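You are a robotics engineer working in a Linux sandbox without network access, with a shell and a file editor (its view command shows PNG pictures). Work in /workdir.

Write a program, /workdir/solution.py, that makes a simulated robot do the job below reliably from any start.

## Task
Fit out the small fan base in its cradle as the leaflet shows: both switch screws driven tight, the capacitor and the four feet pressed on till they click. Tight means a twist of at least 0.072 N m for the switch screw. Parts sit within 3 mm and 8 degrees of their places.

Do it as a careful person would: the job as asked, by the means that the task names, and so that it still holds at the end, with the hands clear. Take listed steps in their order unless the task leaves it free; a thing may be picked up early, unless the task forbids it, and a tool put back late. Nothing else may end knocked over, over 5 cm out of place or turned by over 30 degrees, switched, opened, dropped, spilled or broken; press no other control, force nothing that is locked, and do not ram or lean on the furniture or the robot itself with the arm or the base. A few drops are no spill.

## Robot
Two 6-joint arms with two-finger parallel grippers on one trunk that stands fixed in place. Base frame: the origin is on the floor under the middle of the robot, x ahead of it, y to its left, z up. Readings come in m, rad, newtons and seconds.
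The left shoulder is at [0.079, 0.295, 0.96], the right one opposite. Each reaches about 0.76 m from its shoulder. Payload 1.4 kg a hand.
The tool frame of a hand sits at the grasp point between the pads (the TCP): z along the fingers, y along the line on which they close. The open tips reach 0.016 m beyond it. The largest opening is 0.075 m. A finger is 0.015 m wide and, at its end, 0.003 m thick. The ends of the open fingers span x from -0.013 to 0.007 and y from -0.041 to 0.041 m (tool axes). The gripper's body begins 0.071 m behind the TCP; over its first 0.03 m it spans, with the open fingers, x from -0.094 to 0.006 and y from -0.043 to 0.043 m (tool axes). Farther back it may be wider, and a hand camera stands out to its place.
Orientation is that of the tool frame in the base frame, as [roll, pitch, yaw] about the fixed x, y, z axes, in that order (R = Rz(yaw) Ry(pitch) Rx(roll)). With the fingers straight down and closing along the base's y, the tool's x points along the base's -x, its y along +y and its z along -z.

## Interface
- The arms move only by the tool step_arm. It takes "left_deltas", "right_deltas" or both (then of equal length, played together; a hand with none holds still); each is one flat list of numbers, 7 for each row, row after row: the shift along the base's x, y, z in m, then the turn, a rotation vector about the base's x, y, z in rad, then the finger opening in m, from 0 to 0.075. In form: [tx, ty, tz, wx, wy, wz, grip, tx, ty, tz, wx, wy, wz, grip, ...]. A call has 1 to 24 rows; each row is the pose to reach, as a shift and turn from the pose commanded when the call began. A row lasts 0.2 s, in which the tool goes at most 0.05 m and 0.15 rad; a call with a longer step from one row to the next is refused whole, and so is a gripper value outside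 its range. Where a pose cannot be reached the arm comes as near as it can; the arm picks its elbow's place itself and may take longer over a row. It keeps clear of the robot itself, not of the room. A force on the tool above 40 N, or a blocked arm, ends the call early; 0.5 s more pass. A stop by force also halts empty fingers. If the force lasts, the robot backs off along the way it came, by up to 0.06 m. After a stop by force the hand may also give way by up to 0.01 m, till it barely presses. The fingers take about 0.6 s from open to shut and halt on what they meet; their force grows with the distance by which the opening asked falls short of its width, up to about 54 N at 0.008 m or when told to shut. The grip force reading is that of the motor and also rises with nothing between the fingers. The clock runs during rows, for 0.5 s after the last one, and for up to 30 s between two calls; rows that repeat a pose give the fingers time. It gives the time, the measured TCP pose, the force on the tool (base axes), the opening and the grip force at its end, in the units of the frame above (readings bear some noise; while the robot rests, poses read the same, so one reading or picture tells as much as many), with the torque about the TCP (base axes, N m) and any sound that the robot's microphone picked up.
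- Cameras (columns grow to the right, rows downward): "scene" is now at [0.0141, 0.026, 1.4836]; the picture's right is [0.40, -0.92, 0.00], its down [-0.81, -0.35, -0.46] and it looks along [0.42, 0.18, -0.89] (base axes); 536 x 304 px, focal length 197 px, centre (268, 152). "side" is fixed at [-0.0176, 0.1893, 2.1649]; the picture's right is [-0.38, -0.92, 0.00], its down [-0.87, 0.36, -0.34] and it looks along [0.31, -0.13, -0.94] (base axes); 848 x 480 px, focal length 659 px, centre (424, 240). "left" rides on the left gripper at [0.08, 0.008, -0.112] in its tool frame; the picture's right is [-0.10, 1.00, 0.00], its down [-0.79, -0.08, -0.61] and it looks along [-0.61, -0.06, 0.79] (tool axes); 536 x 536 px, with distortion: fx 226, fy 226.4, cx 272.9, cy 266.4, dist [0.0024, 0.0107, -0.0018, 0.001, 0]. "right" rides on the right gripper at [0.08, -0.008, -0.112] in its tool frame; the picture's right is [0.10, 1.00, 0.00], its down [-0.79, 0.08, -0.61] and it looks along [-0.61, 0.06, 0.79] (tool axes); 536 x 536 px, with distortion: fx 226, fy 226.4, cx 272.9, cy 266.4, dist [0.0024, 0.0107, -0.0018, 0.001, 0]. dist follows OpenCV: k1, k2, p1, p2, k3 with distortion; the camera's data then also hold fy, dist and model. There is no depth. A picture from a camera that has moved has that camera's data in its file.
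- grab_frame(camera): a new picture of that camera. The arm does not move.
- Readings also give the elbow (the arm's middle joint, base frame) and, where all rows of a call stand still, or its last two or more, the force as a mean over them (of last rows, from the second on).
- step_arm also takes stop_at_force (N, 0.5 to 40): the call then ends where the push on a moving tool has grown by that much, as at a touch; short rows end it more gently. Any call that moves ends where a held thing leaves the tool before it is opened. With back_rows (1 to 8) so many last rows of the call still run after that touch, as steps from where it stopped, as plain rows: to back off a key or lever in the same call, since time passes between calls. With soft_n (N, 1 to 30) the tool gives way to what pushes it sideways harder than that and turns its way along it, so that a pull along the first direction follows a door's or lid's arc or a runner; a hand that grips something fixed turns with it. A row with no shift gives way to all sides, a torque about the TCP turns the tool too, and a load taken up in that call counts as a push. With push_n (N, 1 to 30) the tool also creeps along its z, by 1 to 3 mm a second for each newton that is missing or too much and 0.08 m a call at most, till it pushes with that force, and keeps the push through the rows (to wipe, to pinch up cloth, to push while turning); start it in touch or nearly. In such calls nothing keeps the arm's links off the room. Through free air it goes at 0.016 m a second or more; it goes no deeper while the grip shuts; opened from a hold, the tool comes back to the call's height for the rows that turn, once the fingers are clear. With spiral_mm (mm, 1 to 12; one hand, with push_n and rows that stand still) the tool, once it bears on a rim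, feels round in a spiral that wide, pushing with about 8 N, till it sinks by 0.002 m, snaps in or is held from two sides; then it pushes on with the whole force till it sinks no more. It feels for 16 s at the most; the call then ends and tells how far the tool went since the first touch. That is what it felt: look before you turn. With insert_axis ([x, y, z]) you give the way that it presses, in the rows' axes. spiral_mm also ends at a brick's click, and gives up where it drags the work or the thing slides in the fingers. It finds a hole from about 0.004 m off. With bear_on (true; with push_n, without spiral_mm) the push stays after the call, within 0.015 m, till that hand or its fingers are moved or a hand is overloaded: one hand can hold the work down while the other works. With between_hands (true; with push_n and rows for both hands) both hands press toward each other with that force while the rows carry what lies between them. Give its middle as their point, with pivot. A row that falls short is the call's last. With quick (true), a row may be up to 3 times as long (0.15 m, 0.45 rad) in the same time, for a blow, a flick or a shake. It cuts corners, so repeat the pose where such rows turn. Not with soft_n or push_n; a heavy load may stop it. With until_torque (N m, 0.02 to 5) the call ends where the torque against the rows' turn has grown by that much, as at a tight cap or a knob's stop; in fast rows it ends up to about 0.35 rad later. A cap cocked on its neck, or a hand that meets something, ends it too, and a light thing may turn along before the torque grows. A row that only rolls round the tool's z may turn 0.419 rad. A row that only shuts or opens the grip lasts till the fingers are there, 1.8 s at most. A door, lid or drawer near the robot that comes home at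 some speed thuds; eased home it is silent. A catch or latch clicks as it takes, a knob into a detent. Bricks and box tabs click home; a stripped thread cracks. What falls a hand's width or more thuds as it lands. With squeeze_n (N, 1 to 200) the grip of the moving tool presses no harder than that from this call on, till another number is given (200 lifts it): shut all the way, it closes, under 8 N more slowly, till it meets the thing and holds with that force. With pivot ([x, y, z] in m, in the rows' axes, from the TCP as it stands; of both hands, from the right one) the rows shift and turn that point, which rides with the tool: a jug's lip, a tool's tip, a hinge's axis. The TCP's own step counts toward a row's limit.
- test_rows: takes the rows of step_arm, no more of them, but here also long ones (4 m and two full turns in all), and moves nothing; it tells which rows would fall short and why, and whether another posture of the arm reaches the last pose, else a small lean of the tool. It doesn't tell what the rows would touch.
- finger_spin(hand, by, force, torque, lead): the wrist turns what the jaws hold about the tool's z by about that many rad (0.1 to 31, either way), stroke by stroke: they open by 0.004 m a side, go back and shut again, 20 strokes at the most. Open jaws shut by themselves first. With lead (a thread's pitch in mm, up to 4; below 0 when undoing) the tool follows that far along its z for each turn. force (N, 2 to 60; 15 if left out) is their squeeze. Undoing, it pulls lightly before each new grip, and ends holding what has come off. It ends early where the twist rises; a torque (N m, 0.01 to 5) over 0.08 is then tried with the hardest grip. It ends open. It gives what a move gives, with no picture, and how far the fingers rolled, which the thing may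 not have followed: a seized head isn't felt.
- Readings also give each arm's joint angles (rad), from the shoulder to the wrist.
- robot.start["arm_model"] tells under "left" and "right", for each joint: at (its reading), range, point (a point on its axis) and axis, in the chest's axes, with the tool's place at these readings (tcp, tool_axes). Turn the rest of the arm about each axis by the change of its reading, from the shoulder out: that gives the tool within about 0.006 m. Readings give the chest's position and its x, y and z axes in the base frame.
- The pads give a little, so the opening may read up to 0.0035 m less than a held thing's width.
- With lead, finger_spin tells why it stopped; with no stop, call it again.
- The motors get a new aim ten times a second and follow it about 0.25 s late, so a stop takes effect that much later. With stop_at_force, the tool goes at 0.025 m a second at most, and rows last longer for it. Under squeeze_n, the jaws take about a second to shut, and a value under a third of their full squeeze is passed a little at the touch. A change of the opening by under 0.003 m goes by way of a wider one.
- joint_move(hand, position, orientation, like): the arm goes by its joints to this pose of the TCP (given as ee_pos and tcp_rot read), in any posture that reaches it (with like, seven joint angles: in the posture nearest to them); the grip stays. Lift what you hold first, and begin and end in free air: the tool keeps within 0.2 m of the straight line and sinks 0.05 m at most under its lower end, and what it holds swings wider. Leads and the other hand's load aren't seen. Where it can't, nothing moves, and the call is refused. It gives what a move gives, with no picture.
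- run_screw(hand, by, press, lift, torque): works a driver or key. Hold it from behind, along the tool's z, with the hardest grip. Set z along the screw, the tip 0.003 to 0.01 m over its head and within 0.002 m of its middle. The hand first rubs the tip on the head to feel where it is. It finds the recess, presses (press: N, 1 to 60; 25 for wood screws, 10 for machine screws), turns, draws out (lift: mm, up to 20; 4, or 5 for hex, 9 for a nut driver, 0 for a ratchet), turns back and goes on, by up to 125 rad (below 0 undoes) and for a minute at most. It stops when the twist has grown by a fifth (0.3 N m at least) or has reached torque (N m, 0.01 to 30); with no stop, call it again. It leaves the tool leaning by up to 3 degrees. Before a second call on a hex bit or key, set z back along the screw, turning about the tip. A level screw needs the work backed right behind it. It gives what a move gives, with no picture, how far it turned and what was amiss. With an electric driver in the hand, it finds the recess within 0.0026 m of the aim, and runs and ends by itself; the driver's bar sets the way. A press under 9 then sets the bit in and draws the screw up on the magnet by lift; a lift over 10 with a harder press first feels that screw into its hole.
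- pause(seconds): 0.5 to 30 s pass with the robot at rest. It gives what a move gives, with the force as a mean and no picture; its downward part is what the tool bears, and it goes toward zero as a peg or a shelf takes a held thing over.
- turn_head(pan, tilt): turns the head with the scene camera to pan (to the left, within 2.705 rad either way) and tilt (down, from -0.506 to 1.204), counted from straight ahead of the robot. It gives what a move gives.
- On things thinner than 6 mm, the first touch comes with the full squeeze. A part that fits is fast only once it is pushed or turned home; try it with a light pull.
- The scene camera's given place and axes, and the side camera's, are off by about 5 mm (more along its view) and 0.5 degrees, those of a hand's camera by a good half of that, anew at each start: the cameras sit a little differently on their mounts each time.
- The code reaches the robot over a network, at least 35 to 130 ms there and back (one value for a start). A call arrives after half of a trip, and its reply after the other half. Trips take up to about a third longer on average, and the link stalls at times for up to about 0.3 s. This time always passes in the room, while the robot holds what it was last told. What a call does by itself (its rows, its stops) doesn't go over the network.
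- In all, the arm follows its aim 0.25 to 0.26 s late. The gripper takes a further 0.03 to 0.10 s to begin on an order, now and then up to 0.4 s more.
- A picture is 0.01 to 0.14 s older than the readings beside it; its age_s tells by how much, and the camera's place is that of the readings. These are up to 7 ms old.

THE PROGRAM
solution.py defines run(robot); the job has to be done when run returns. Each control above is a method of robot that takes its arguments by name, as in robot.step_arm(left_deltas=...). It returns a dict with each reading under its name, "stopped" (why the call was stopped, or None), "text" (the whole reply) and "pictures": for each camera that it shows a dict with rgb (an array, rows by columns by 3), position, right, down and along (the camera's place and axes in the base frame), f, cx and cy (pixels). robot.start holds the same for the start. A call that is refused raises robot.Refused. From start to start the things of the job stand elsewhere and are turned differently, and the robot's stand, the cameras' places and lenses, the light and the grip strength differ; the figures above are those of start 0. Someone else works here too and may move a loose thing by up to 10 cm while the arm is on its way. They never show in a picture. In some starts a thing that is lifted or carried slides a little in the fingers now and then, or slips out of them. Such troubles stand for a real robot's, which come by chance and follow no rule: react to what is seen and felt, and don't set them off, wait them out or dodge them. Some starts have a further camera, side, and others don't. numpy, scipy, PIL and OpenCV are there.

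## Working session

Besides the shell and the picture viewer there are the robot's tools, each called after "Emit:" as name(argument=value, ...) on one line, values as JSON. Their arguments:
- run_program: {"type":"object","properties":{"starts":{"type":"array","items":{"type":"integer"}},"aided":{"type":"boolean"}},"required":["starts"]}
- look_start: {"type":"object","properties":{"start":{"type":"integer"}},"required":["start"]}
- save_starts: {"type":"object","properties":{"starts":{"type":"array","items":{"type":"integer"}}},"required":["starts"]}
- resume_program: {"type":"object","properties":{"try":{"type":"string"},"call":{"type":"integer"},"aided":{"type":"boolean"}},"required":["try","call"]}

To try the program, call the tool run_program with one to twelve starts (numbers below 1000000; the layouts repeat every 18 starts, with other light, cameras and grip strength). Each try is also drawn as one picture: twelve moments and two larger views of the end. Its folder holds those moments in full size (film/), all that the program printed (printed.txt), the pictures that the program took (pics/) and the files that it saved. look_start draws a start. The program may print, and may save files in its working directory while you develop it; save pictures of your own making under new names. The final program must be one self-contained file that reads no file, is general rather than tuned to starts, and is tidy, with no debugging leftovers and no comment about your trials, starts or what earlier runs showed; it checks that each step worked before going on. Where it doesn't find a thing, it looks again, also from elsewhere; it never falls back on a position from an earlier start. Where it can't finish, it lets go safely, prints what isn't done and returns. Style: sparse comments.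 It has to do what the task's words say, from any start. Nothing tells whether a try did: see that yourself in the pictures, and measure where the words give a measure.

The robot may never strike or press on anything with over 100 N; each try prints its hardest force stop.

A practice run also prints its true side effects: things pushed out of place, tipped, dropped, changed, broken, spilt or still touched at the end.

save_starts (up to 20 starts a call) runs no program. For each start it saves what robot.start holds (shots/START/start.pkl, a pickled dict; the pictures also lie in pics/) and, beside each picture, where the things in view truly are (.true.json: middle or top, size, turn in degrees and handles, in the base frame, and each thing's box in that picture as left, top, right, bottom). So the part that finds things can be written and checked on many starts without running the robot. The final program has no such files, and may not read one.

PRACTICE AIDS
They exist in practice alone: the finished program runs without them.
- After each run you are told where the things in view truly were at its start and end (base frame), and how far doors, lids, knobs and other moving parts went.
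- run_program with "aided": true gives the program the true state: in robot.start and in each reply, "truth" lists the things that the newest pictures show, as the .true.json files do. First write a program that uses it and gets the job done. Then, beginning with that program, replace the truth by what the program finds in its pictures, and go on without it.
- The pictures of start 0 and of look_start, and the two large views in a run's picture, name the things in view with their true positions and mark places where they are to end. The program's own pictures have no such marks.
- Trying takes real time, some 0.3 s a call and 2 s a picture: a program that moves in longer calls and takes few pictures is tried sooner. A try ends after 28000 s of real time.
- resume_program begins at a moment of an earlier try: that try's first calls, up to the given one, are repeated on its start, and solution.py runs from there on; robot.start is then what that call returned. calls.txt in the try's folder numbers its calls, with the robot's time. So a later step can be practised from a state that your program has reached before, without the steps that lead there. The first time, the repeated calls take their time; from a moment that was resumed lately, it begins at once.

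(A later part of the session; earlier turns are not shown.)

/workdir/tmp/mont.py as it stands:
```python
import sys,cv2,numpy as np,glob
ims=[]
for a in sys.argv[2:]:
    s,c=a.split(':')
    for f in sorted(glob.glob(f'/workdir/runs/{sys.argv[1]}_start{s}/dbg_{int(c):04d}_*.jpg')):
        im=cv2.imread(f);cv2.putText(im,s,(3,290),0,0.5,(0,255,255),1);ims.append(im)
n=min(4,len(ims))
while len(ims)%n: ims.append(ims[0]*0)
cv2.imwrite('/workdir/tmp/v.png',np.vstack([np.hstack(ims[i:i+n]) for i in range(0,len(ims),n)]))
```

```bash
cd /workdir; cat src/find.py
```

```text
# ---------------------------------------------------------------- finding the parts

COMPASS = np.array([[math.cos(a), math.sin(a)] for a in np.arange(16) * math.pi / 8])
FAMILY = {GREY: (GREY, BENCH), RED: (RED,), YELLOW: (YELLOW,), BLUE: (BLUE,), GREEN: (GREEN, MAT), WOOD: (WOOD,)}
BENCH_TOP = np.array([(x, y, 0) for x in np.arange(-0.18, 0.14, 0.008) for y in np.arange(-0.32, 0.32, 0.008)])
USUALLY_AT = {'plate': (0, 0.3, 0), 'driver': (0.1, -0.3, 0)}


def paint(view, mask, shape, T, value=1):
    M = inv(view.T) @ T
    for corners in shape.corners:
        X = apply(M, corners)
        if shape is LEAFLET:
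            X = (X + (X[:, None] - X) * np.linspace(0, 1, 30)[:, None, None, None]).reshape(-1, 3)
            X = X[abs(X[:, :2]).max(1) < 1.5 * X[:, 2]]
        X = X[X[:, 2] > 0.005]
        if len(X) > 2:
            cv2.fillConvexPoly(mask, cv2.convexHull(np.round(view.pixels(X) * 8).astype(np.int32)), value, shift=3)
    return mask


def grown(mask, by):
    return cv2.dilate(mask.astype(np.uint8), cv2.getStructuringElement(cv2.MORPH_ELLIPSE, (2 * by + 1,) * 2)) > 0


def sort_colours(bench, view):
    """Gives the view a colour name for each pixel, its shade against the bench, and a mask of what stands out."""
    top = apply(bench.base, BENCH_TOP)
    top = top[view.inside(view.project(top)) & (apply(inv(view.T), top)[:, 2] > 0.02)]
    L = np.log(view.img + 6)
    hue = np.stack([L[..., 0] - L[..., 1], L[..., 2] - L[..., 1]], -1)
    arm, (x, y) = view.arm, np.round(view.project(top[~view.hidden(top)])).astype(int).T
    bare = hue[y, x][(L[y, x, 1] > 3.8) & (np.linalg.norm(hue[y, x] - arm.tint, axis=1) < arm.tint_doubt)]
    if len(bare) > 60:
        arm.tint, arm.tint_doubt = np.median(bare, 0), 0.1
    tint = arm.tint
    view.colour = np.array([cdist(row - tint, HUES, 'sqeuclidean').argmin(1) for row in hue], np.uint8)
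    light, plain = L[::4, ::4, 1], (view.colour[::4, ::4] == BENCH) & (L[::4, ::4, 1] > 3.6)
    weight = plain
    for _ in range(2):
        share = cv2.GaussianBlur(weight.astype(np.float32), (0, 0), 7)
        level = (cv2.GaussianBlur(light * weight, (0, 0), 7) + 5e-3) / (share + 1e-3)
        weight = plain & (abs(light - level) < 0.2)
    view.shade = (L[..., 1] - cv2.resize(level, L.shape[1::-1])).astype(np.float16)
    view.odd = (view.colour != BENCH) | (view.shade < -0.6) | (view.shade > 0.22)


class Blob:
    def __init__(self, view, pixels, unsure):
        reach = pixels @ COMPASS.T
        ends = pixels[reach.argmax(0)]
        self.reach, self.middle = reach.max(0) + 0.4, pixels.mean(0)
        self.sure = ~unsure[ends[:, 1], ends[:, 0]]
        self.shade = float(np.median(view.shade[pixels[:, 1], pixels[:, 0]]))


def blobs(view, colour, hidden):
    mask = view.odd & np.isin(view.colour, FAMILY[colour]) & ~hidden
    others = view.odd & ~mask & ~hidden & (cv2.erode(view.odd.astype(np.uint8), np.ones((5, 5))) > 0)
    strong = np.isin(view.colour, (RED, YELLOW, BLUE, TEAL, GREEN, WOOD)) & others
    strong = cv2.morphologyEx(strong.astype(np.uint8), cv2.MORPH_OPEN, np.ones((4, 4)))
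    if colour == GREY:
        mask &= ~grown(strong & (view.colour != WOOD), 2)
    unsure = grown(hidden, 2) | (grown(strong, 3) if colour == GREY else False) | (grown(others, 2) if colour == WOOD else False)
    unsure[:3], unsure[-3:], unsure[:, :3], unsure[:, -3:] = True, True, True, True
    solid = cv2.morphologyEx(mask.astype(np.uint8), cv2.MORPH_CLOSE, np.ones((3, 3)))
    if colour != GREY:
        solid = cv2.morphologyEx(solid, cv2.MORPH_OPEN, np.ones((3, 3)))
    count, names, stats, _ = cv2.connectedComponentsWithStats(solid)
    for k in np.nonzero(stats[1:, 4] > 14)[0] + 1:
        x, y, w, h = stats[k, :4]
        yield Blob(view, np.argwhere(names[y:y + h, x:x + w] == k)[:, ::-1] + (x, y), unsure)


def guesses(view, blob, kind, floor):
    """Ways the part could lie to cover the blob, as (misfit, rest, pose), the best first."""
    out = []
    if blob.sure.sum() < 9:
        return out
    for index, rest in enumerate(kind.rests):
        yaws = kind.yaws(rest, math.pi / 12)
        turned_ = np.array([flat(0, 0, floor, a) @ rest for a in yaws])
        pts = kind.blob @ turned_[:, :3, :3].transpose(0, 2, 1) + turned_[:, None, :3, 3]
        level = (pts[0, :, 2].max() + pts[0, :, 2].min()) / 2
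        middle, weight = np.tile(blob.middle, (len(yaws), 1)), blob.sure + 0.02
        solver = np.linalg.pinv(COMPASS * weight[:, None]) * weight
        for turn in range(3):
            at = view.on_level(middle, level) * (1, 1, 0)
            uv = view.project((pts + at[:, None]).reshape(-1, 3)).reshape(len(yaws), -1, 2)
            reach = (uv @ COMPASS.T).max(1)
            step = (blob.reach - reach) @ solver.T
            left = blob.reach - reach - step @ COMPASS.T
            left -= np.clip(np.average(left, 1, weight), -0.5, 0.5 if kind.colour == GREY else 1.2)[:, None]
            size = (reach[:, :8] + reach[:, 8:]).mean(1)
            misfit = np.sqrt(np.mean(np.where(blob.sure, left, np.maximum(left, 0)) ** 2, 1) * 16 / blob.sure.sum()) / (size + 10)
            middle = middle + step
            if misfit.min() > 0.2:
                break
        at = view.on_level(middle, level) * (1, 1, 0)
        dips = np.nonzero((misfit <= np.roll(misfit, 1)) & (misfit <= np.roll(misfit, -1)) & (misfit < 0.085))[0]
        out += [(misfit[k], index, shifted(turned_[k], at[k])) for k in dips]
    return sorted(out, key=lambda g: g[0] + 0.012 * (g[1] > 0))


def lying(kind, T, slack=0.004, spin=0.2, sink=0.0):
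    """The stiffness of a pose on the bench, for fit_edges."""
    R = np.kron(np.eye(2), T[:3, :3])
    height, lean = kind.give
    stiff = R.T @ np.diag(1 / np.square([slack, slack, max(height * MM, sink), lean, lean, spin])) @ R
    stiff[5, 5] += 1e6 * kind.round
    return stiff


@functools.lru_cache(None)
def screw_facets():
    """Small patches of the screw's surface: their places, and their normals scaled by their areas."""
    line, ring = np.array([(0, 0), *SCREW_PROFILE, (16, 0)]) * (MM, MM / 2), np.c_[disc(2, n=40), np.zeros(40)]
    pts, normals = [], []
    for a, b in zip(line, line[1:]):
        n = math.ceil(math.dist(a, b) / 0.0005)
        for z, r in a + np.outer(np.arange(n) + 0.5, b - a) / n:
            pts.append(ring * r + EZ * z)
            normals.append((ring * (b - a)[0] - EZ * (b - a)[1]) / n * r * math.pi / 20)
    return np.vstack(pts), np.vstack(normals)


class Glint:
    """A screw mirrors its ground, except on the faces that mirror the room: these show as a greyer patch round the place."""

    def __init__(self, view, at, within):
        self.view, self.scale = view, view.f[0] / max(0.05, apply(inv(view.T), at)[2])
        self.size = 2 * int((within + 0.011) * self.scale) + 1
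        self.corner = np.round(view.project(at)[0]) - self.size // 2
        uv = np.indices((self.size,) * 2)[::-1].transpose(1, 2, 0) + self.corner
        L, ground = np.log(view.colours(uv) + 6), HUES[TEAL if at[2] > TABLE + 0.035 else BENCH]
        hue, way = L[..., ::2] - L[..., 1:2] - view.arm.tint - ground, HUES[GREY] - ground
        grey = hue @ way / (way @ way)
        grey -= np.median(grey[abs(grey) < 0.6]) if (abs(grey) < 0.6).any() else 0
        width = int(0.013 * self.scale) | 1
        large = cv2.morphologyEx((grey > 0.45).astype(np.uint8), cv2.MORPH_OPEN, cv2.getStructuringElement(cv2.MORPH_ELLIPSE, (width, width)))
        hands = paint(view, np.zeros(view.rgb.shape[:2], np.uint8), *view.hiders[0][:2])
        unknown = grown(large, 1) | grown(cv2.remap(hands, *np.float32(uv.transpose(2, 0, 1)), cv2.INTER_NEAREST), 2) | (abs(hue @ unit(way[::-1] * (1, -1))) > 0.3)
        uv = uv.reshape(-1, 2)
        unknown |= (view.hidden(view.on_level(uv, at[2])) | ~view.inside(uv)).reshape(grey.shape)
        self.known, self.grey = np.float32(~unknown), np.float32(grey.clip(0, 1) * ~unknown)
        self.field = np.float32(np.clip(grey / 0.65, 0, 1) - 0.45) * self.known

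    def template(self, T):
        eye, (pts, normals) = apply(inv(T), self.view.T[:3, 3]), screw_facets()
        ray = unit(KINDS['screw'].middle - eye)
        facing = -normals @ ray
        ok = facing > 0
        ok[ok] = ~SCREW.blocks(pts[ok], eye, -0.0003)
        rise = (ray + 2 * normals * (facing / np.sum(normals ** 2, 1))[:, None]) @ T[2, :3]
        shine = np.maximum(np.clip(0.5 + 2 * rise, 0, 1), 0.6 * (pts[:, 2] < 0.0118))
        uv, half = self.view.project(apply(T, np.vstack([KINDS['screw'].middle, pts[ok]]))), int(0.011 * self.scale)
        picture = np.histogram2d(*(uv[1:] - uv[0]).T[::-1], [np.arange(-half - 0.5, half + 1)] * 2, weights=(shine * facing)[ok])[0]
        return cv2.GaussianBlur(np.float32(picture * self.scale ** 2), (0, 0), 0.7), uv[0] - self.corner

    def slide(self, picture, template):
        return cv2.filter2D(picture, -1, template, borderType=cv2.BORDER_CONSTANT) / (0.001 * self.scale) ** 2

    def likeness(self, T):
        """How much of the patch a screw within some 2 mm of T accounts for, however brightly it shines."""
        template, centre = self.template(T)
        template = cv2.GaussianBlur(template, (0, 0), 0.8)
        away = np.sum((np.indices(self.grey.shape)[::-1].transpose(1, 2, 0) - centre) ** 2, 2) / (0.002 * self.scale) ** 2
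        return np.max(self.slide(self.grey, template) ** 2 / (self.slide(self.known + 0.05, template ** 2) + 1e-6) - 0.6 * away)

    def match(self, T, doubt):
        """Slide the screw over the patch; doubt: how far it may be from T along x, y and z. The share tells how well it is filled."""
        template, centre = self.template(T)
        at = apply(T, KINDS['screw'].middle)
        J = (self.view.project(at + np.eye(3) * MM) - self.view.project(at)).T / MM * doubt
        moves = (np.indices(self.field.shape)[::-1].transpose(1, 2, 0) - centre) @ np.linalg.pinv(J).T
        match = self.slide(self.field, template)
        score = match - 0.6 * np.sum(moves ** 2, 2)
        best = np.unravel_index(score.argmax(), score.shape)
        weight = np.exp((score - score[best]) / 0.7)
        area = self.slide(self.known, template)[best]
        return Fit(shifted(T, np.average(moves, (0, 1), weight[..., None] * np.ones(3)) * doubt), None, 0.2 + 2 * match[best] / (area + 3), area, score[best])


def screw_ways(views, at):
    """The ways a screw near the point may lie, as (score up to 100, rest, pose), by the closest pictures together; the best first."""
    views = [v for v in views if v.inside(v.project(at))[0] and apply(inv(v.T), at)[2] > 0.05 and not v.hidden(at[None])[0]] or views
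    glints = [Glint(view, at, 0.012) for view in sorted(views, key=lambda v: math.dist(v.T[:3, 3], at))[:4]]
    floor, ways = TABLE + FLOOR * MM * (at[2] > TABLE + 0.035), []
    for rest, yaw in [(0, 0), (2, 0)] + [(1, k * math.pi / 12) for k in range(24)]:
        fit = glints[0].match(flat(at[0], at[1], floor, yaw) @ KINDS['screw'].rests[rest], (0.004, 0.004, 0.0003))
        ways.append((sum(glint.likeness(fit.T) for glint in glints), rest, fit.T))
    best = max(1, *(way[0] for way in ways))
    return sorted(((100 * score / best - (0, 3, 16)[rest], rest, T) for score, rest, T in ways), key=lambda way: -way[0])


def lead(ways, T):
    """By how much the ways in which the screw points as at T are ahead of the others."""
    alike = np.array([way[2][:3, 2] @ T[:3, 2] > 0.8 for way in ways])
    scores = np.array([way[0] for way in ways])
    return scores[alike].max(initial=-99) - scores[~alike].max()


class Sighting(Thing):
    def __init__(self, name, rest, fit, score, view):
        super().__init__(name, fit.T, rest)
        self.share, self.score, self.view, self.middle = fit.share, score, view, self.at
        self.weight = 1 / np.linalg.norm(self.middle - view.T[:3, 3]) ** 2

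    def matches(self, other, within):
        return self.name == other.name and (self.rest == other.rest or self.name == 'screw') and math.dist(self.middle, other.middle) < within


def sightings(view, names, hidden, where, floor=TABLE):
    """The parts of these names that the picture may show at places which pass the test where."""
    out = []
    for colour in {KINDS[name].colour for name in names}:
        for blob in blobs(view, colour, hidden):
            if view.rays(blob.middle)[0, 2] > -0.15 or not where(view.on_level(blob.middle, floor + 0.012)[0]):
                continue
            options = [(misfit + 0.012 * (rest > 0), name, rest, T) for name in names
                       if KINDS[name].colour == colour and KINDS[name].off_shade(blob.shade) < 0.35
                       for misfit, rest, T in guesses(view, blob, KINDS[name], floor)[:3]]
            options.sort(key=lambda o: o[0])
            for misfit, name, rest, T in options[:4]:
                if misfit < options[0][0] + 0.03:
                    kind = KINDS[name]
                    reaches = (8, 6, 4, 3, 2, 1.5) if kind.shape.ball[3] > 0.04 else (3, 2, 1.5, 1.5)
                    fit = fit_edges(kind.shape, T, [view], lying(kind, T), reaches)
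                    score = fit.share - 7 * misfit - kind.off_shade(blob.shade) - 0.015 * (~blob.sure).sum()
                    out.append(Sighting(name, rest, fit, score, view))
                    out[-1].dbg = (fit.share, misfit, blob.shade, blob.sure.sum())
    return out


def plate_sightings(view, base, hidden):
    """The plate is too large to show as a whole blob: its outline is slid over the picture as seen from above."""
    kind, step, size = KINDS['plate'], 0.004, (140, 270)
    pts = apply(base, np.indices((*size, 1)).reshape(3, -1).T * step + (-0.3, -0.54, 0.013))
    X = apply(inv(view.T), pts)
    uv = view.pixels(X)
    ok = view.inside(uv) & (X[:, 2] > 0.02) & (np.linalg.norm(X, axis=1) < 0.6)
    x, y = np.round(uv[ok]).astype(int).T
    field = np.zeros(len(pts), np.float32)
    field[ok] = np.where((view.colour[y, x] == GREY) & (view.shade[y, x] < -0.1), 1, -1) * ~hidden[y, x]
    if (field > 0).sum() < 800:
        return []
    cells, best = (np.indices((69, 69, 1)).reshape(3, -1).T - (34, 34, 0)) * step, (1.15, None)
    for yaw in np.radians(np.arange(0, 180, 6)):
        d = kind.shape.depth(cells @ rot(EZ * yaw) + EZ * 0.001)
        inner, ring = d < 0, (d > 0.002) & (d < 0.014)
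        match = cv2.filter2D(field.reshape(size), -1, (inner / inner.sum() - ring / ring.sum()).reshape(69, 69), borderType=cv2.BORDER_CONSTANT)
        if match.max() > best[0]:
            best = match.max(), flat(*(pts[match.argmax()] - EZ * 0.003), yaw_of(base) + yaw)
    if best[1] is None:
        return []
    fit = fit_edges(kind.shape, best[1], [view], lying(kind, best[1]), (8, 6, 5, 4, 3, 2, 1.5, 1.5))
    return [Sighting('plate', 0, fit, fit.share * best[0] / 1.7, view)]


def outline_sightings(bench, view, name, around, again=True):
    """Slide the part's outline over the picture round a place, which also finds it where it touches something else."""
    kind, around, size = KINDS[name], np.r_[around[:2], TABLE + 0.01], 161
    if kind.shape.ball[3] > 0.08 or 'block' in name or not view.inside(view.project(around))[0]:
        return []
    hidden = screened(bench, view)
    if name == 'screw':
        glint = Glint(view, around, 0.04)
        starts = [flat(*around[:2], TABLE, k * math.pi / 4) @ kind.rests[k > 0] for k in range(9)]
        fit = max((glint.match(T, (0.03, 0.03, 0.0003)) for T in starts), key=lambda fit: fit.score)
        at = apply(fit.T, kind.middle)
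        (u, v), (x, y, _) = view.project(at)[0].round().astype(int).clip(0, len(hidden) - 1), apply(inv(bench.base), at)
        return [Sighting(name, 0, fit, min(0.6, fit.score / 30), view)] if -0.243 < x < 0.151 and y > -0.375 and not hidden[v, u] else []
    above = copy.copy(view)
    above.T, above.dist, above.c, above.f = pose(DOWN, view.T[:3, 3]), np.zeros(5), 0, np.full(2, (view.T[2, 3] - around[2]) / 0.0015)
    above.c = size // 2 - above.project(around)[0]
    pts = above.on_level(np.indices((size, size)).reshape(2, -1).T[:, ::-1], around[2])
    uv, options = np.float32(view.project(pts)).reshape(size, size, 2), []
    shadow = (view.colour == BENCH) & (view.shade < 0) & (kind.shade > -0.4)
    own = np.isin(view.colour, FAMILY[kind.colour])
    field = cv2.remap(np.float32(np.select([hidden, shadow | ~view.odd, own], [0, -1, 1], -0.3)), uv, None, cv2.INTER_LINEAR)
    for index, rest in enumerate(kind.rests):
        for yaw in kind.yaws(rest, math.pi / 12):
            T = flat(*around[:2], TABLE, yaw) @ rest
            inner = paint(above, np.zeros((size, size), np.uint8), kind.shape, T) > 0
            ring = grown(inner, 4) & ~grown(inner, 1)
            match = cv2.filter2D(field, -1, inner / inner.sum() - 0.8 * ring / ring.sum(), borderType=cv2.BORDER_CONSTANT)
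            options.append((match.max() - 0.03 * (index > 0), index, shifted(T, pts[match.argmax()] - around)))
    options.sort(key=lambda option: -option[0])
    if again and options[0][0] > 0.8:
        return outline_sightings(bench, view, name, options[0][2][:3, 3], False)
    out = []
    for match, index, T in options[:6]:
        if match > 0.9:
            fit = fit_edges(kind.shape, T, [view], lying(kind, T), (5, 4, 3, 2, 1.5, 1.5))
            out.append(Sighting(name, index, fit, fit.share - 0.25 - 0.3 * max(0, 1.5 - match), view))
            out[-1].dbg = (fit.share, match)
    return out


def agree(seen, wanted, tipped):
    """Sort sightings into things, the best attested first. wanted: how many there are of each name; tipped: the odds of a block on its side."""
    wanted, found = dict(wanted), []
    seen = [s for s in seen if s.score > 0.2]
    while True:
        best = (0.0, None)
        for seed in seen:
            if wanted.get(seed.name, 0) > 0:
                near, votes = 0.006 + 0.1 * KINDS[seed.name].shape.ball[3], {}
                for s in seen:
                    if s.matches(seed, near):
                        votes[s.view] = max(votes.get(s.view, 0), (s.score - 0.2) ** 2 * s.weight * (1 if not s.rest else 0.75 if s.kind.round else tipped))
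                merit = sum(votes.values()) + votes[seed.view] * seed.score
                best = (merit, seed) if merit > best[0] else best
        merit, seed = best
        if seed is None:
            return found
        seed.merit = merit
        found.append(seed)
        wanted[seed.name] -= 1
        back, shape = inv(seed.T), KINDS[seed.name].shape
        seen = [s for s in seen if shape.depth(apply(back, [s.at]))[0] > 0.006 or {s.name, seed.name} == {'driver', 'tool block'}]


class Clutter:
    """The space taken by whatever else stands on the bench, carved out of the pictures."""
    STEP, LOW, CELLS = 0.005, np.array([-0.32, -0.56, 0.003]), (104, 200, 20)

    def __init__(self, base, views, things):
        self.back = inv(base)
        cells = (*self.CELLS[:2], 10)
        pts = apply(base, np.indices(cells).reshape(3, -1).T * self.STEP + self.LOW)
        empty, filled, low = np.zeros(len(pts), bool), np.zeros(len(pts), int), np.arange(len(pts))
        for view, known in views:
            X = apply(inv(view.T), pts[low])
            uv = view.pixels(X)
            ok = view.inside(uv) & (X[:, 2] > 0.02) & (np.linalg.norm(X, axis=1) < 0.5)
            x, y = np.round(uv[ok]).astype(int).T
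            odd = cv2.morphologyEx((view.odd & (view.colour != MAT)).astype(np.uint8), cv2.MORPH_OPEN, np.ones((3, 3))) > 0
            empty[low[ok]] |= ~grown(odd | known, 2)[y, x]
            filled[low[ok]] += (odd & ~known)[y, x]
            low = low[~empty[low]]
        solid = ndimage.binary_opening(((filled > 1) & ~empty).reshape(cells), np.ones((2, 2, 1)))
        floor = pts[::cells[2]]
        taken = solid.any(2)
        for plate in (t for t in things if t.name == 'plate'):
            taken |= (plate.shape.depth(apply(inv(plate.T), floor) * (1, 1, 0)) < 0.01).reshape(taken.shape)
        self.floor = ndimage.distance_transform_edt(~taken).astype(np.float32) * self.STEP
        # among the parts of the job, what is left over is shadow or lies flat
        own = ConvexHull(np.vstack([apply(base, CRADLE.hull)] + [apply(t.T, t.shape.hull) for t in things])[:, :2]).equations
        solid[((floor[:, :2] @ own[:, :2].T + own[:, 2]).max(1) < 0.02).reshape(taken.shape)] = False
        solid = np.pad(solid, ((0, 0), (0, 0), (0, self.CELLS[2] - cells[2])))
        solid[0, 0, 0] = True
        self.field = ndimage.distance_transform_edt(~solid).astype(np.float32) * self.STEP - 0.002

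    def distance(self, pts):
        cell = (apply(self.back, pts) - self.LOW) / self.STEP
        return ndimage.map_coordinates(self.field, cell.T, order=1, mode='nearest') + np.maximum(cell[:, 2] - self.CELLS[2], 0) * self.STEP

    def bare(self, pts):
        """How far round the points the bench top is bare."""
        return ndimage.map_coordinates(self.floor, ((apply(self.back, pts) - self.LOW) / self.STEP).T[:2], order=1, mode='nearest')


def screened(bench, view, wide=False, but=()):
    """The pixels in which the robot, the fixtures or the known things may stand."""
    if not hasattr(view, 'odd'):
        sort_colours(bench, view)
    hands, rest, leaflet = np.zeros((3,) + view.odd.shape, np.uint8)
    paint(view, hands, hand_shape(round(view.gap / MM)), view.tool)
    paint(view, hands, hand_shape(round(view.beside[1] / MM)), view.beside[0])
    if view.load is not None:
        paint(view, hands, view.arm.load.shape, view.load)
    for shape, T in bench.solids():
        if shape not in (LEAFLET, *but):
            paint(view, rest, shape, T)
    paint(view, leaflet, LEAFLET, bench.base @ pose(None, -EX * 0.006))
    leaflet = grown(leaflet, 2) & ~np.isin(view.colour, (YELLOW, WOOD, BENCH))
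    return grown(hands, 4) | leaflet | (grown(rest, 3) if wide else grown(rest & view.odd, 1))


def floor_sightings(bench, view, name):
    """What has fallen into the base stands out against its teal floor."""
    inner, blank = copy.copy(view), np.zeros((2,) + view.odd.shape, np.uint8)
    inner.odd, inner.shade = view.colour != TEAL, np.full(view.odd.shape, KINDS[name].shade)
    inner.colour = np.select([~inner.odd, (view.colour == MAT) & (KINDS[name].colour == GREY)], [BENCH, GREY], view.colour.astype(int))
    hidden = screened(bench, inner, but=(BASE, CRADLE)) | grown(paint(view, blank[0], HOLES, bench.base), 1)
    hidden |= paint(view, blank[1], INSIDE, bench.base) == 0
    return sightings(inner, [name], hidden, lambda p: beyond_wall(apply(inv(bench.base), p)) < 0, TABLE + FLOOR * MM)


def study(bench, view, names):
    def on_bench(p):
        x, y, _ = apply(inv(bench.base), p)
        return -0.35 < x < 0.3 and -0.55 < y < 0.45 and np.linalg.norm(p - view.T[:3, 3]) < 0.55

    bench.dress(view)
    view.hiders += [(BASE, bench.base, 0), (CRADLE, bench.base, 0)]
    hidden, small = screened(bench, view), [name for name in names if name != 'plate']
    seen = sightings(view, small, hidden, on_bench)
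    seen += plate_sightings(view, bench.base, hidden) if 'plate' in names else []
    seen += floor_sightings(bench, view, small[0]) if bench.things and small else []
    vars(view).pop('img', None)
    return seen


def glance(bench, target, distance, **how):
    """A picture of the point by the nearer hand."""
    for arm in sorted(bench.arms, key=lambda a: np.linalg.norm(target - a.root)):
        bench.park(arm.partner)
        view = bench.look_at(arm, target, distance, **how)
        if view is not None:
            return view
    return None


def search(bench, wanted, views, near=None):
    """Find the wanted things: in the pictures at hand, by a closer look at what is in doubt, and by looking round."""
    seen, slid = [], set()

    def likely(sightings):
        """The parts of other jobs lie farther out."""
        return [s for s in sightings for x, y, _ in [apply(inv(bench.base), s.at)]
                if -0.27 < x < 0.19 and -0.42 < y < 0.34 or near is not None and math.dist(s.at[:2], near[:2]) < 0.13]

    def stock():
        found = [s for s in agree(seen, wanted, tipped) if s.merit > 0.15]
        return found, [name for name in wanted if sum(s.name == name for s in found) < wanted[name] and 'block' not in name]

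    def slide(view, name):
        around = near if view.target is None else view.target
        fresh = (view, name) not in slid and around is not None
        slid.add((view, name))
        return likely(outline_sightings(bench, view, name, around)) if fresh else []

    seen += likely(s for view in views for s in study(bench, view, list(wanted)))
    spots = [(-0.16, y, 0) for y in (0, -0.25, 0.25)] + [(0.115, y, 0) for y in (0.05, -0.05, 0.15, -0.15, -0.3)] + [(0, 0.3, 0), (0, -0.3, 0)]
    spots, checked, tipped = list(apply(bench.base, spots)), [], 0.6 if bench.things else 0.15
    if near is not None:
        spots = [np.r_[near[:2] + 0.09 * d, TABLE] for d in [np.zeros(2), *COMPASS[2::4]]] + spots
    for _ in range(28):
        seen += [s for view, name in itertools.product(views, stock()[1]) for s in slide(view, name)]
        found, missing = stock()
        if not bench.things and any(s.name == 'driver' and s.merit > 1 for s in found):
            bench.sighted, bench.ceiling = [(s.shape, s.T) for s in found], TABLE + 0.045
        looks = [sum(math.dist(s.at, p) < 0.02 for p in checked) for s in found]
        odd = [s.rest > 0 and s.name != 'screw' for s in found]
        doubtful = [(s, n) for s, n, o in zip(found, looks, odd) if n < (s.merit < 12 and o) + (s.merit < 5 or o) and 'block' not in s.name]
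        say('search', [(s.name, s.rest, round(float(s.merit), 1)) for s in found if s.merit < 9 or s.rest], 'missing', missing)
        if doubtful:
            s, n = doubtful[0]
            checked.append(s.at)
            view = glance(bench, s.at, 0.13 + 1.6 * s.shape.ball[3], show=s.skin, spin=1.1 if n else None)
        elif missing and spots:
            k = min(range(len(spots)), key=lambda k: np.linalg.norm(spots[k] - apply(bench.base, USUALLY_AT[missing[0]]))) \
                if missing[0] in USUALLY_AT and near is None else 0
            spot = spots.pop(k)
            spot = spot + EZ * (FLOOR * MM * (beyond_wall(apply(inv(bench.base), spot)) < 0) + 0.005)
            view = glance(bench, spot, 0.32 if 'plate' in missing else 0.22, show=spot + np.c_[COMPASS * 0.02, np.zeros(16)])
        else:
            break
        if view is not None:
            views.append(view)
            new = likely(study(bench, view, list(wanted)))
            if doubtful and not any(o.matches(s, 0.008 + 0.1 * s.shape.ball[3]) and o.score > 0.3 for o in new):
                new += slide(view, s.name)
                if not view.hidden(s.at[None])[0] and not any(o.matches(s, 0.008 + 0.1 * s.shape.ball[3]) and o.score > 0.3 for o in new):
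                    for o in seen:
                        o.weight *= 0.01 if o.matches(s, 0.015) else 1
            seen += new
    found = stock()[0]
    for screw in (s for s in found if s.name == 'screw'):
        for spin in (1.2, -1.2, None):
            ways = screw_ways(views, screw.at)
            _, screw.rest, screw.T = ways[0]
            say('screw ways', screw.rest, 'score %.0f lead %.1f' % (ways[0][0], lead(ways, screw.T)), screw.T[:3, 2], tru('screw', screw.at))
            if spin is None or lead(ways, screw.T) > 6:
                break
            view = glance(bench, screw.at, 0.14, show=screw.skin, spin=spin, slant=0.6)
            views += [view] * (view is not None)
    return found


def recover(bench, thing, near, views=()):
    """Find a thing again that is not where it was."""
    thing.T, thing.near = None, near
    found = search(bench, {thing.name: 1}, list(views), near)
    if not found:
        raise Missing('the %s is not to be found' % thing.name)
    thing.T, thing.rest = found[0].T, found[0].rest


def seek_lost(bench, seats):
    for thing in bench.things:
        if thing.T is None and thing.held is None and any(seat.name == thing.name for seat in seats):
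            recover(bench, thing, thing.near)


def survey(bench):
    """Calibrate both arms on the base, and find every part."""
    views = []
    for arm in bench.arms:
        bench.park(arm)
    bench.find_base()
    for arm in bench.arms:
        own = []
        for spin, tilt, grip in ((0, 0.2, OPEN), (1.3, 0.2, 0.05), (-1.3, 0.2, 0.03), (0, 0.7, OPEN)):
            arm.grip = grip
            own.append(bench.look_at(arm, apply(bench.base, (0, 0, 0.06)), 0.24, spin=spin, tilt=tilt))
        arm.grip = 0.02
        spots = [(-0.16, 0.22, 0.24), (-0.17, 0, 0.24), (0.12, 0.06, 0.24), (0.02, 0.28, 0.32), (0.12, -0.12, 0.24)] if arm.side > 0 else \
            [(-0.17, -0.12, 0.24), (-0.14, -0.32, 0.24), (0.11, -0.3, 0.28), (0.1, -0.14, 0.24)]
        for x, y, distance in spots:
            spot = apply(bench.base, (x, y, 0.005))
            own.append(bench.look_at(arm, spot, distance, show=spot + np.c_[COMPASS * 0.02, np.zeros(16)]))
        own = [view for view in own if view is not None]
        arm.measure_mount(own)
        for view in own:
            vars(view).pop('img', None)
        views += own
        bench.park(arm)
    for _ in range(3):
        bench.rig.improve()
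    bench.learning = False
    for s in search(bench, {name: NUMBER.get(name, 1) for name in KINDS}, views):
        bench.things.append(Thing(s.name, s.T, s.rest))
    bench.clutter = Clutter(bench.base, [(view, screened(bench, view, True)) for view in views], bench.things)
    bench.sighted, bench.ceiling, bench.front = [], TABLE, min(apply(inv(bench.base), t.at)[0] for t in bench.things)
    for name in KINDS:
        bench.things += [Thing(name, None, 0) for _ in range(NUMBER.get(name, 1) - sum(t.name == name for t in bench.things))]
```

```bash
cd /workdir; cat tmp/dv.py; cat tmp/lg.sh; W=150 tmp/lg.sh 034 130 0 99999 "take driver|slide|in hand|stood|relay|direct|first|depth|sight|TIGHT|MISHAP|EXC" | cut -c1-170 | head -70
```

```text
import sys,re
run,a,b=sys.argv[1],int(sys.argv[2]),int(sys.argv[3]);step=int(sys.argv[4]) if len(sys.argv)>4 else 1
for l in open(f'/workdir/runs/{run}/log.txt'):
    w=l.split()
    if not w or not w[0].isdigit() or not a<=int(w[0])<=b: continue
    if w[2]=='dip' and 'aside' in l: d=re.sub(r'\s+',' ',l.split(' dip ')[1].strip()).replace('[ ','[').replace('aside ','').replace('[0. 0.]','')
    if w[2]=='end':
        if int(w[3])%step: continue
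        m=re.search(r'end \d+ (\[.*?\]) sunk (\S+) felt \[(.*?)\] lean (\d+) (.*)',l)
        print(w[0],d,'>',re.sub(r'\s+',' ',m[1]),m[2],[round(float(x)*100) for x in m[3].split(',') if x],m[4],m[5].replace('[(','').replace(')]',''))
    elif w[2] in('TIGHT','direct','first','relay','stood','MISHAP','EXC','take','in'): print(re.sub(r'\s+',' ',l)[:150])
#!/bin/bash
# batch start first last pattern
cut -c1-${W:-140} runs/$1_start$2/log.txt | awk -v a=$3 -v b=$4 '$1+0>=a && $1+0<=b' | grep -E "${5:-.}" | grep -v CHECKPOINT | sed -E 's/ base [0-9.]+//; s/  +/ /g; s/^([0-9]+) [0-9]+s/\1/; s/\[ /[/g; s/ \]/]/g'
539 first right 48.0 0.1 [78.9 -51.1]
541 sight share 0.96 n 85 lean [4. 24.] tip z 745.7 []
543 sight share 0.91 n 96 lean [21.3 26.6] tip z 746.3 [([0.596, -0.139, 0.811], -90.0, 1)]
545 sight share 0.85 n 97 lean [40.8 34.] tip z 745.9 [([0.596, -0.139, 0.811], -90.0, 1)]
547 sight share 0.88 n 97 lean [46.7 36.9] tip z 746.6 [([0.596, -0.139, 0.811], -90.0, 1)]
549 sight share 0.85 n 97 lean [54.2 37.9] tip z 746.5 [([0.596, -0.139, 0.811], -90.0, 1)]
551 sight share 0.82 n 97 lean [57.5 39.6] tip z 746.8 [([0.596, -0.139, 0.811], -90.0, 1)]
552 take driver right off 0.9 gap 21.1 [([0.597, -0.141, 0.811], -90.0, 0)]
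555 in hand share 0.79 [0. -0.4 -0. -3.1 -0. -0.] grip [-1.5 0. 0.5 0. 18.6 -0.] [([0.599, -0.14, 0.867], -90.0, 0)]
555 relay [-56. -81. 76.8] left 48.0 0.1
574 depth [-1.7 -1.6 -14.3] []
576 depth [1. 0.8 -14.9] []
579 stood deep 14.9 yaw off home 26 []
582 sight share 0.82 n 111 lean [-110.9 -116.5] tip z 803.0 []
584 sight share 0.73 n 124 lean [-95.8 -120.1] tip z 802.6 []
586 sight share 0.90 n 123 lean [-85.5 -150.6] tip z 802.3 []
588 sight share 0.86 n 122 lean [-75.4 -162.7] tip z 801.8 []
590 sight share 0.87 n 123 lean [-69.2 -168.1] tip z 801.8 []
592 sight share 0.80 n 122 lean [-69.2 -171.4] tip z 801.7 []
594 sight share 0.87 n 122 lean [-67.3 -171.8] tip z 801.7 []
595 take driver left off 0.7 gap 18.6 []
598 slide -0.00525
598 in hand share 0.64 [0. 0.5 0.1 14.1 -0.1 -0.] grip [-1.6 0. -6. 0. 15. -0.] []
1216 TIGHT 35 down 9.0
1403 relay back [-56. -81. 76.8] right 48.0 0.1
1422 depth [1.2 -0.7 -10.7] []
1424 depth [2. -1. -17.9] []
1426 depth [3. -1.8 -18.8] []
1429 stood deep 18.8 yaw off home 26 []
1432 sight share 0.76 n 106 lean [-77. 117.2] tip z 798.6 []
1434 sight share 0.59 n 118 lean [-99.2 137.6] tip z 799.1 [([0.452, 0.065, 0.868], -59.0, 10)]
1436 sight share 0.78 n 120 lean [-103.9 152.9] tip z 799.8 [([0.452, 0.065, 0.868], -59.0, 10)]
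1438 sight share 0.76 n 122 lean [-103.3 156.3] tip z 801.8 [([0.452, 0.065, 0.868], -59.0, 10)]
1440 sight share 0.77 n 122 lean [-103.4 159.2] tip z 801.9 [([0.452, 0.065, 0.868], -59.0, 10)]
1441 take driver right off 0.8 gap 19.8 [([0.456, 0.055, 0.868], -61.0, 6)]
1444 slide -0.0025
1444 in hand share 0.78 [-0. 0.2 -0.1 -1.8 -0.1 -0.] grip [-0.4 0. -1.2 0. 3.5 0.] [([0.455, 0.054, 0.895], -62.0, 6)]
1463 depth [-1.9 -0.1 -10.9] [([0.588, -0.144, 0.843], -87.0, 7)]
1465 depth [0.8 0.6 -22.2] [([0.587, -0.145, 0.832], -88.0, 6)]
1467 depth [1.2 0.9 -23.9] [([0.586, -0.145, 0.831], -88.0, 7)]
1470 stood deep 23.9 yaw off home 1 [([0.591, -0.143, 0.811], -89.0, 2)]
1470 EXC a switch screw is not tight
```

```bash
cd /workdir; python tmp/dv.py 034_start130 595 1403 | cut -c1-150; python tmp/mont.py 034 130:594 130:598 130:1440 130:1444 >/dev/null
```

```text
595 772s take driver left off 0.7 gap 18.6 [] 
598 773s in hand share 0.64 [ 0. 0.5 0.1 14.1 -0.1 -0. ] grip [-1.6 0. -6. 0. 15. -0. ] [] 
619 0 [-1.9 0.5 -6.8]  > [ 0.5 2. -7.2] 7.2 [9, 13, 6, 9, 6] 49 0.797, 89.0
633 1 [-3.2 1.7 -8.3]  > [ -1. 3.2 -11. ] 8.3 [] 49 0.797, 89.0
641 2 [-3.9 1.7 -10.2]  > [ -1.5 3.5 -13. ] 10.2 [] 49 0.797, 89.0
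655 3 [-1.6 2.9 -10. ] [2.5 0. ] > [ 1. 2.8 -12.8] 10.0 [] 49 0.797, 89.0
673 4 [-5.4 0.8 -9.9] [-2.5 0. ] > [ -3.3 3.7 -12.7] 9.9 [] 49 0.797, 89.0
685 5 [-5.6 3.1 -10.8] [0. 2.] > [ -1.8 5.5 -13.7] 10.8 [] 49 0.797, 89.0
700 6 [0.3 -0.9 -4.3] [0. -2.] > [-0.3 -0.9 -7.4] 4.7 [9, 8, 8, 7, 6] 49 0.797, 9.0
721 7 [-0.6 0.8 -3.6]  > [-13.8 -3.8 -29.4] 24.6 [6, 10, 9, 12, 5] 49 0.797, -28.0
735 8 [-3.5 2.2 -8.9]  > [ -0.9 3.6 -12.9] 8.9 [] 49 0.797, -28.0
751 9 [-1. 3.3 -7.7] [2.5 0. ] > [ 1.5 2.8 -11.3] 7.4 [] 49 0.797, -28.0
767 10 [-5.1 -0.2 -8.5] [-2.5 0. ] > [ -3.7 2.7 -12.5] 8.5 [] 49 0.797, -28.0
785 11 [-5.2 3.4 -9.6] [0. 2.] > [ -1.3 5.6 -13.7] 9.6 [] 49 0.797, -28.0
804 12 [-0.1 -1.4 -3.9] [0. -2.] > [ -1.1 -3.2 -10.6] 6.8 [8, 8, 8, 7, 9] 49 0.797, -100.0
823 13 [-0. -0.3 -3.6]  > [ 0.3 0. -10.9] 4.7 [9, 6, 8, 9, 8] 48 0.796, 173.0
844 14 [-0.2 -0.1 -2.8]  > [ 0.3 0.3 -11.3] 4.0 [9, 8, 11, 8, 4] 49 0.796, 84.0
859 15 [-0.2 0.1 -2.2]  > [ 0.5 0.4 -11.4] 3.4 [7, 8, 7, 5, 7] 49 0.796, -8.0
876 16 [-0.1 0. -2.2]  > [ 0.6 0.2 -11.8] 3.4 [11, 10, 4, 7, 4] 49 0.796, -97.0
893 17 [-0. 0.1 -1.8]  > [ 0.7 0.3 -11.8] 3.0 [6, 11, 8, 9, 6] 49 0.796, 173.0
906 18 [-0.1 0.1 -2. ]  > [ 0.6 0.3 -12.1] 3.2 [9, 6, 9, 5, 4] 50 0.795, 85.0
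921 19 [-0. 0.3 -2.1]  > [ 0.6 0.4 -12.3] 3.3 [10, 9, 8, 8, 5] 50 0.795, -5.0
940 20 [0. 0. -2.6]  > [ 0.7 0.3 -12.7] 3.7 [6, 7, 6, 8, 7] 50 0.795, -97.0
959 21 [-0.1 0. -2.6]  > [ 0.7 0.4 -12.7] 3.7 [9, 8, 9, 7, 5] 51 0.795, 175.0
974 22 [-0.2 -0.1 -2.8]  > [ 0.6 0.3 -12.9] 3.9 [9, 9, 5, 6, 7] 51 0.795, 83.0
987 23 [-0.1 0.1 -3.1]  > [ 0.7 0.4 -13.2] 4.2 [11, 8, 7, 8, 4] 51 0.794, -7.0
1004 24 [-0.1 -0. -3.2]  > [ 0.7 0.4 -13.3] 4.3 [10, 7, 7, 7, 7] 52 0.794, -95.0
1017 25 [-0.1 -0. -3.5]  > [ 0.6 0.3 -13.5] 4.5 [8, 9, 7, 8, 2] 52 0.794, 174.0
1038 26 [-0. 0.2 -3.5]  > [ 0.8 0.5 -13.5] 4.5 [11, 12, 8, 7, 5] 53 0.794, 85.0
1057 27 [-0.1 -0.1 -3.7]  > [ 0.7 0.4 -13.8] 4.8 [8, 11, 6, 6, 5] 53 0.794, -5.0
1076 28 [0. 0.2 -3.9]  > [ 0.8 0.3 -14. ] 5.0 [10, 12, 8, 8, 12] 53 0.793, -95.0
1095 29 [0.1 0.1 -4.3]  > [ 0.8 0.4 -14.3] 5.3 [8, 7, 6, 9, 3] 54 0.793, 175.0
1114 30 [0. 0. -4.5]  > [ 0.7 0.4 -14.5] 5.5 [9, 5, 12, 7, 6] 54 0.793, 86.0
1133 31 [0. 0. -4.5]  > [ 0.7 0.3 -14.6] 5.6 [11, 12, 12, 10, 6] 55 0.793, -4.0
1154 32 [0. -0. -4.6]  > [ 0.5 0.2 -14.8] 5.8 [8, 11, 9, 8, 3] 55 0.793, -94.0
1167 33 [-0.2 -0.2 -4.9]  > [ 0.6 0.2 -15.1] 6.1 [9, 11, 8, 8, 6] 55 0.792, 176.0
1186 34 [-1.2 1. -3.4]  > [ 0.1 0.1 -14.8] 5.8 [8, 24, 37] 56 0.792, 135.0
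1210 35 [0.1 0.4 -5.4]  > [ 0.7 0.3 -14.9] 5.9 [5, 9, 33] 56 0.792, 134.0
1216 1417s TIGHT 35 down 9.0 
1234 0 [-1.8 1.9 -7.4]  > [-0.7 2.3 -7.5] 7.4 [] 56 0.797, -104.0
1246 1 [-2.2 1.7 -7.4]  > [-1. 2.4 -7.5] 7.4 [] 56 0.797, -104.0
1262 2 [0.4 3.1 -7.2] [2.5 0. ] > [ 1.8 2.4 -7.3] 7.2 [] 56 0.797, -104.0
1278 3 [-4.6 0.2 -7.5] [-2.5 0. ] > [-3.9 2.1 -7.6] 7.5 [] 56 0.797, -104.0
1289 4 [-2.4 3.5 -7.2] [0. 2.] > [ 1.1 0.3 -10. ] 10.0 [8, 9, 7, 10, 4] 56 0.797, -110.0
1301 5 [-0.1 0. -7.9] [0. -2.] > [ 0. -0.1 -7.9] 7.9 [] 56 0.797, -110.0
1315 6 [2.2 3.9 -7.4] [5. 0.] > [ 3.7 2.3 -7.5] 7.4 [] 56 0.797, -110.0
1332 7 [-6.6 -2. -6.5] [-5. 0.] > [-22.2 -12.2 -35.1] 32.6 [6, 7, 10, 9, 6] 56 0.797, -110.0
1348 8 [-1. 4.1 -7.4] [2.5 2. ] > [ 1.1 3.9 -7.5] 7.4 [] 56 0.797, -110.0
1364 9 [-3.6 -0.5 -7.8] [-2.5 -2. ] > [-3.4 1. -7.6] 7.6 [] 56 0.797, -110.0
1376 10 [0.9 1.3 -9. ] [2.5 -2. ] > [ 1.4 0.5 -9. ] 9.0 [] 56 0.797, -110.0
1386 11 [-5.7 2.7 -10.1] [-2.5 2. ] > [ -3.6 4.7 -10.3] 10.1 [] 56 0.797, -110.0
1400 12 [-1.8 1.8 -7.4]  > [-0.6 2.2 -7.5] 7.4 [] 56 0.797, -110.0
1403 1572s relay back [-56. -81. 76.8] right 48.0 0.1 
```

View /workdir/tmp/v.png

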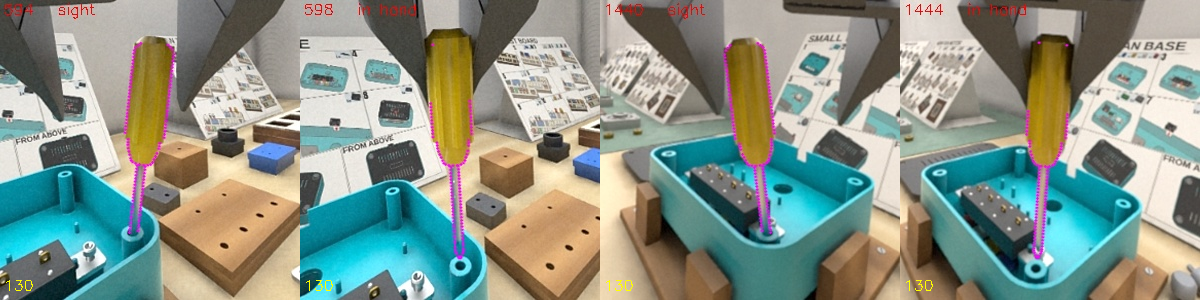

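```bash
cd /workdir; cat tmp/pv.py; for s in 127 129 131 134 137 133; do echo == $s; W=150 tmp/lg.sh 034 $s 0 99999 "take driver|slide|in hand|stood|relay|direct|first|TIGHT|MISHAP|EXC" | sed -E 's/\[\(.*//' | cut -c1-110 | grep -v "slide -\?0.001" | head -14; done; grep -n "DRIVER\b" src/parts.py; grep -n "BOSS\|FLOOR" src/parts.py | head
```

```text
exec(open('/workdir/tmp/st.py').read())
import json
def views(run,W,first=0,last=10**9):
    """(call number, view, truth) for every hand picture of a run"""
    L=log(run);files=sorted(glob.glob(f'/workdir/runs/{run}/pics/*.png'),key=lambda f:int(f.split('/')[-1].split('_')[0]))
    G=[(i,c) for i,c in enumerate(L['calls']) if c[0]=='grab_frame'];files=files[len(files)-len(G):]
    n0=len(open(glob.glob(f'/workdir/runs/{run}/calls.txt')[0]).read().strip().split('\n'))-len(L['calls'])
    class Cam:
        def grab_frame(s,camera): return {'pictures':{camera:s.d}}
    W.robot=Cam()
    for f,(i,c) in zip(files,G):
        cam=c[1]['camera']
        if cam not in HANDS or not first<=n0+i+1<=last: continue
        r=next((L['calls'][k][2] for k in range(i,-1,-1) if cam+'_joint angles' in L['calls'][k][2]),L['start'])
        W.robot.d=dict(c[2]['pictures'][cam],rgb=cv2.imread(f)[...,::-1].copy())
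        for a in W.arms: a.note(r);a.play=np.zeros(6);a.fix=np.eye(4)
        yield n0+i+1,W.look(W.arms[HANDS.index(cam)]),c[2].get('truth')
class Quiet:
    n=0;t=0;truth=None;log=sys.stdout
SPY=Quiet()
== 127
723 direct left 63.0 0.1 [-33.8 -43.8]
734 take driver left off 0.9 gap 22.2 
737 in hand share 0.75 [-0. -0.3 -0. -2.1 -0. -0.] grip [0.5 0. 1.4 -0. -9.4 0.] 
1223 TIGHT 25 down 4.5
1576 relay [-56. -81. 76.8] left 48.0 0.1
1602 stood deep 13.9 yaw off home 10 
1615 take driver left off 0.7 gap 22.0 
1618 in hand share 0.89 [-0.1 -0.2 -0.1 -1.8 0.1 -0.] grip [-1.2 0. -0.7 -0. 2.3 0.] 
1757 TIGHT 25 down 5.3
1759 relay back [-56. -81. 76.8] right 48.0 0.1
1783 stood deep 14.1 yaw off home 25 
1802 take driver right off 0.3 gap 20.9 
1805 in hand share 0.82 [0. -0.5 -0. -3.3 -0.1 -0.] grip [0.31 0. 0.01 -0. 0.17 0.] 
1831 stood deep 40.7 yaw off home 2 
== 129
810 first right 48.0 0.1 [43.6 -16.4]
829 take driver right off 0.9 gap 20.5 []
832 in hand share 0.66 [-0. -0.2 -0.1 -7.7 -0. 0.] grip [-1.7 0. 0.2 0. 18.2 -0.] []
832 relay [-56. -81. 76.8] left 48.0 0.1
846 stood deep 14.1 yaw off home 27 []
863 take driver left off 0.5 gap 20.2 []
866 in hand share 0.55 [-0. 0.4 -0. 3. -0.1 0.] grip [-1.3 0. -1.2 -0. 11.7 0.] []
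1326 TIGHT 25 down 9.0
1811 TIGHT 25 down 8.6
1813 relay back [-56. -81. 76.8] right 48.0 0.1
1837 stood deep 17.7 yaw off home 27 []
1847 take driver right off 0.8 gap 20.9 
1850 in hand share 0.69 [-0.1 -1.2 -0.1 -12.3 -0.3 -0.] grip [-1.4 0. -2.2 -0. 8.2 0.] 
1870 stood deep 41.7 yaw off home -2 
== 131
458 first right 56.0 0.1 [32.6 -27.4]
467 take driver right off 0.4 gap 21.0 []
472 in hand share 0.79 [0. 0.2 0.1 -2. -0.1 0.] grip [-0.9 0. -0. 0. 6.3 -0.] []
472 relay [-56. -81. 76.8] left 70.0 0.1
496 stood deep 14.1 yaw off home 25 []
510 take driver left off 1.0 gap 19.9 
513 in hand share 0.65 [0.1 0.7 0.2 12.6 -0.1 -0.] grip [0.5 0. -0.1 -0. -10.7 0.] 
944 TIGHT 25 down 5.8
1378 relay [-56. -81. 76.8] right 63.0 0.1
1398 stood deep 14.6 yaw off home 25 
1411 take driver right off 0.7 gap 21.0 
1414 in hand share 0.71 [-0. 1.2 0.1 10.8 -0.1 0.] grip [-0.3 0. -2.5 -0. 5.6 0.] 
1434 TIGHT 25 down 5.2
1458 stood deep 30.2 yaw off home 1 
== 134
386 first right 56.0 0.1 [51.4 -28.6]
402 take driver right off 0.9 gap 22.0 []
405 in hand share 0.83 [-0. 0.1 -0.1 4.4 0.2 -0.] grip [0.1 0. 1.6 0. -2.9 -0.] []
405 relay [-56. -81. 76.8] left 48.0 0.1
427 stood deep 13.4 yaw off home 27 []
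442 take driver left off 1.0 gap 20.6 []
445 in hand share 0.73 [-0. 0.9 0. 13.8 -0.1 -0.] grip [-1.8 0. -3. 0. 15. -0.] []
902 TIGHT 26 down 5.7
1303 relay [-56. -81. 76.8] left 48.0 0.1
1321 stood deep 13.7 yaw off home 27 
1332 take driver left off 0.6 gap 20.6 []
1335 in hand share 0.83 [0. 0.5 0.1 7.2 0.1 -0.] grip [-0.11 0. 0.77 -0. -0.63 0.] []
1406 TIGHT 25 down 5.6
1409 relay back [-56. -81. 76.8] right 48.0 0.1
== 137
471 first right 48.0 0.1 [61.7 -28.3]
486 take driver right off 0.9 gap 22.2 
489 in hand share 0.85 [0.1 0.6 0. 6.3 -0.1 -0.] grip [-1.4 0. -0.8 -0. 10.9 -0.] 
489 relay [-56. -81. 76.8] left 48.0 0.1
511 stood deep 13.6 yaw off home 29 []
526 take driver left off 0.6 gap 20.7 []
529 slide -0.002
529 in hand share 0.76 [0. 1.3 -0. 18.4 -0.1 -0.] grip [0.7 0. -2.1 0. -11.2 0.] []
972 TIGHT 25 down 7.0
1429 TIGHT 25 down 6.8
1431 relay back [-56. -81. 76.8] right 48.0 0.1
1457 stood deep 16.1 yaw off home 29 
1470 take driver right off 0.9 gap 21.5 
1473 in hand share 0.81 [-0.2 0.7 -0.2 7.2 -0.1 -0.] grip [-0.5 0. -2.7 -0. 2.3 0.] 
== 133
606 EXC the screw is not to be found
647 EXC the screw is not to be found
647 first right 70.0 0.1 [33.9 -21.1]
664 take driver right off 0.9 gap 20.9 
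667 in hand share 0.78 [0. -0.3 0.1 -7.4 -0.1 -0.] grip [0.5 0. 0.1 -0. -15.5 -0.] 
667 relay [-56. -81. 76.8] left 48.0 0.1
691 stood deep 13.8 yaw off home 32 
708 take driver left off 0.8 gap 21.9 
711 in hand share 0.72 [0. 0.8 0. 7.9 -0.1 -0.] grip [1.1 0. -1.1 -0. -15.4 -0.] 
1377 relay [-56. 81. 76.8] left 48.0 0.1
1401 stood deep 12.9 yaw off home 49 
1414 take driver left off 0.5 gap 20.7 
1417 in hand share 0.85 [0. 0.3 0. 2.5 -0.3 -0.] grip [-0.3 0. -1.5 0. 3.3 0.] 
1484 TIGHT 39 down 5.8
119:DRIVER = turned(2, [(0, 1.2), (4, 5), (60, 5), (60, 13), (68, 18.5), (75, 19.5), (75, 23.4), (127.5, 23.4), (131.6, 15)], 16, (62, 140))
6:FLOOR, BOSS, POST, RIM = 39.0, 53.35, 76.75, 80.0
13:    s.prism(outer, 36, RIM, edges='t', solid=False).prism(inner, FLOOR, RIM, edges='t', solid=False, inward=True)
19:        s.prism(disc(14, at), FLOOR, POST, edges='t').mark(disc(6.3, at, 12), POST)
21:        s.prism(rect(14, 23.1, 3.3, (-34, y * 56.4)), FLOOR, BOSS, edges='t').mark(disc(4.85, (-34, y * 61), 12), BOSS)
23:        s.mark(rect(20.35, 16.3, 0, (-34, y)), FLOOR)
24:    return s.mark(disc(23.35, (44, 0), 24), FLOOR).done()
105:    s = Shape().prism(rect(186, 238), 0, 8, edges='').prism(rect(140, 190, 20), 8, FLOOR, edges='')
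112:            s.prism(rect(4, 4, 0, (x, y + k * apart)), FLOOR, top, edges='')
117:INSIDE = Shape().prism(rect(140, 190, 20), FLOOR, FLOOR + 20, edges='').done()
118:HOLES = Shape().prism(rect(21, 83, 0, (-34, 0)), FLOOR - 1, FLOOR, edges='').prism(disc(24, (44, 0)), FLOOR - 1, FLOOR, edges='').done()
```

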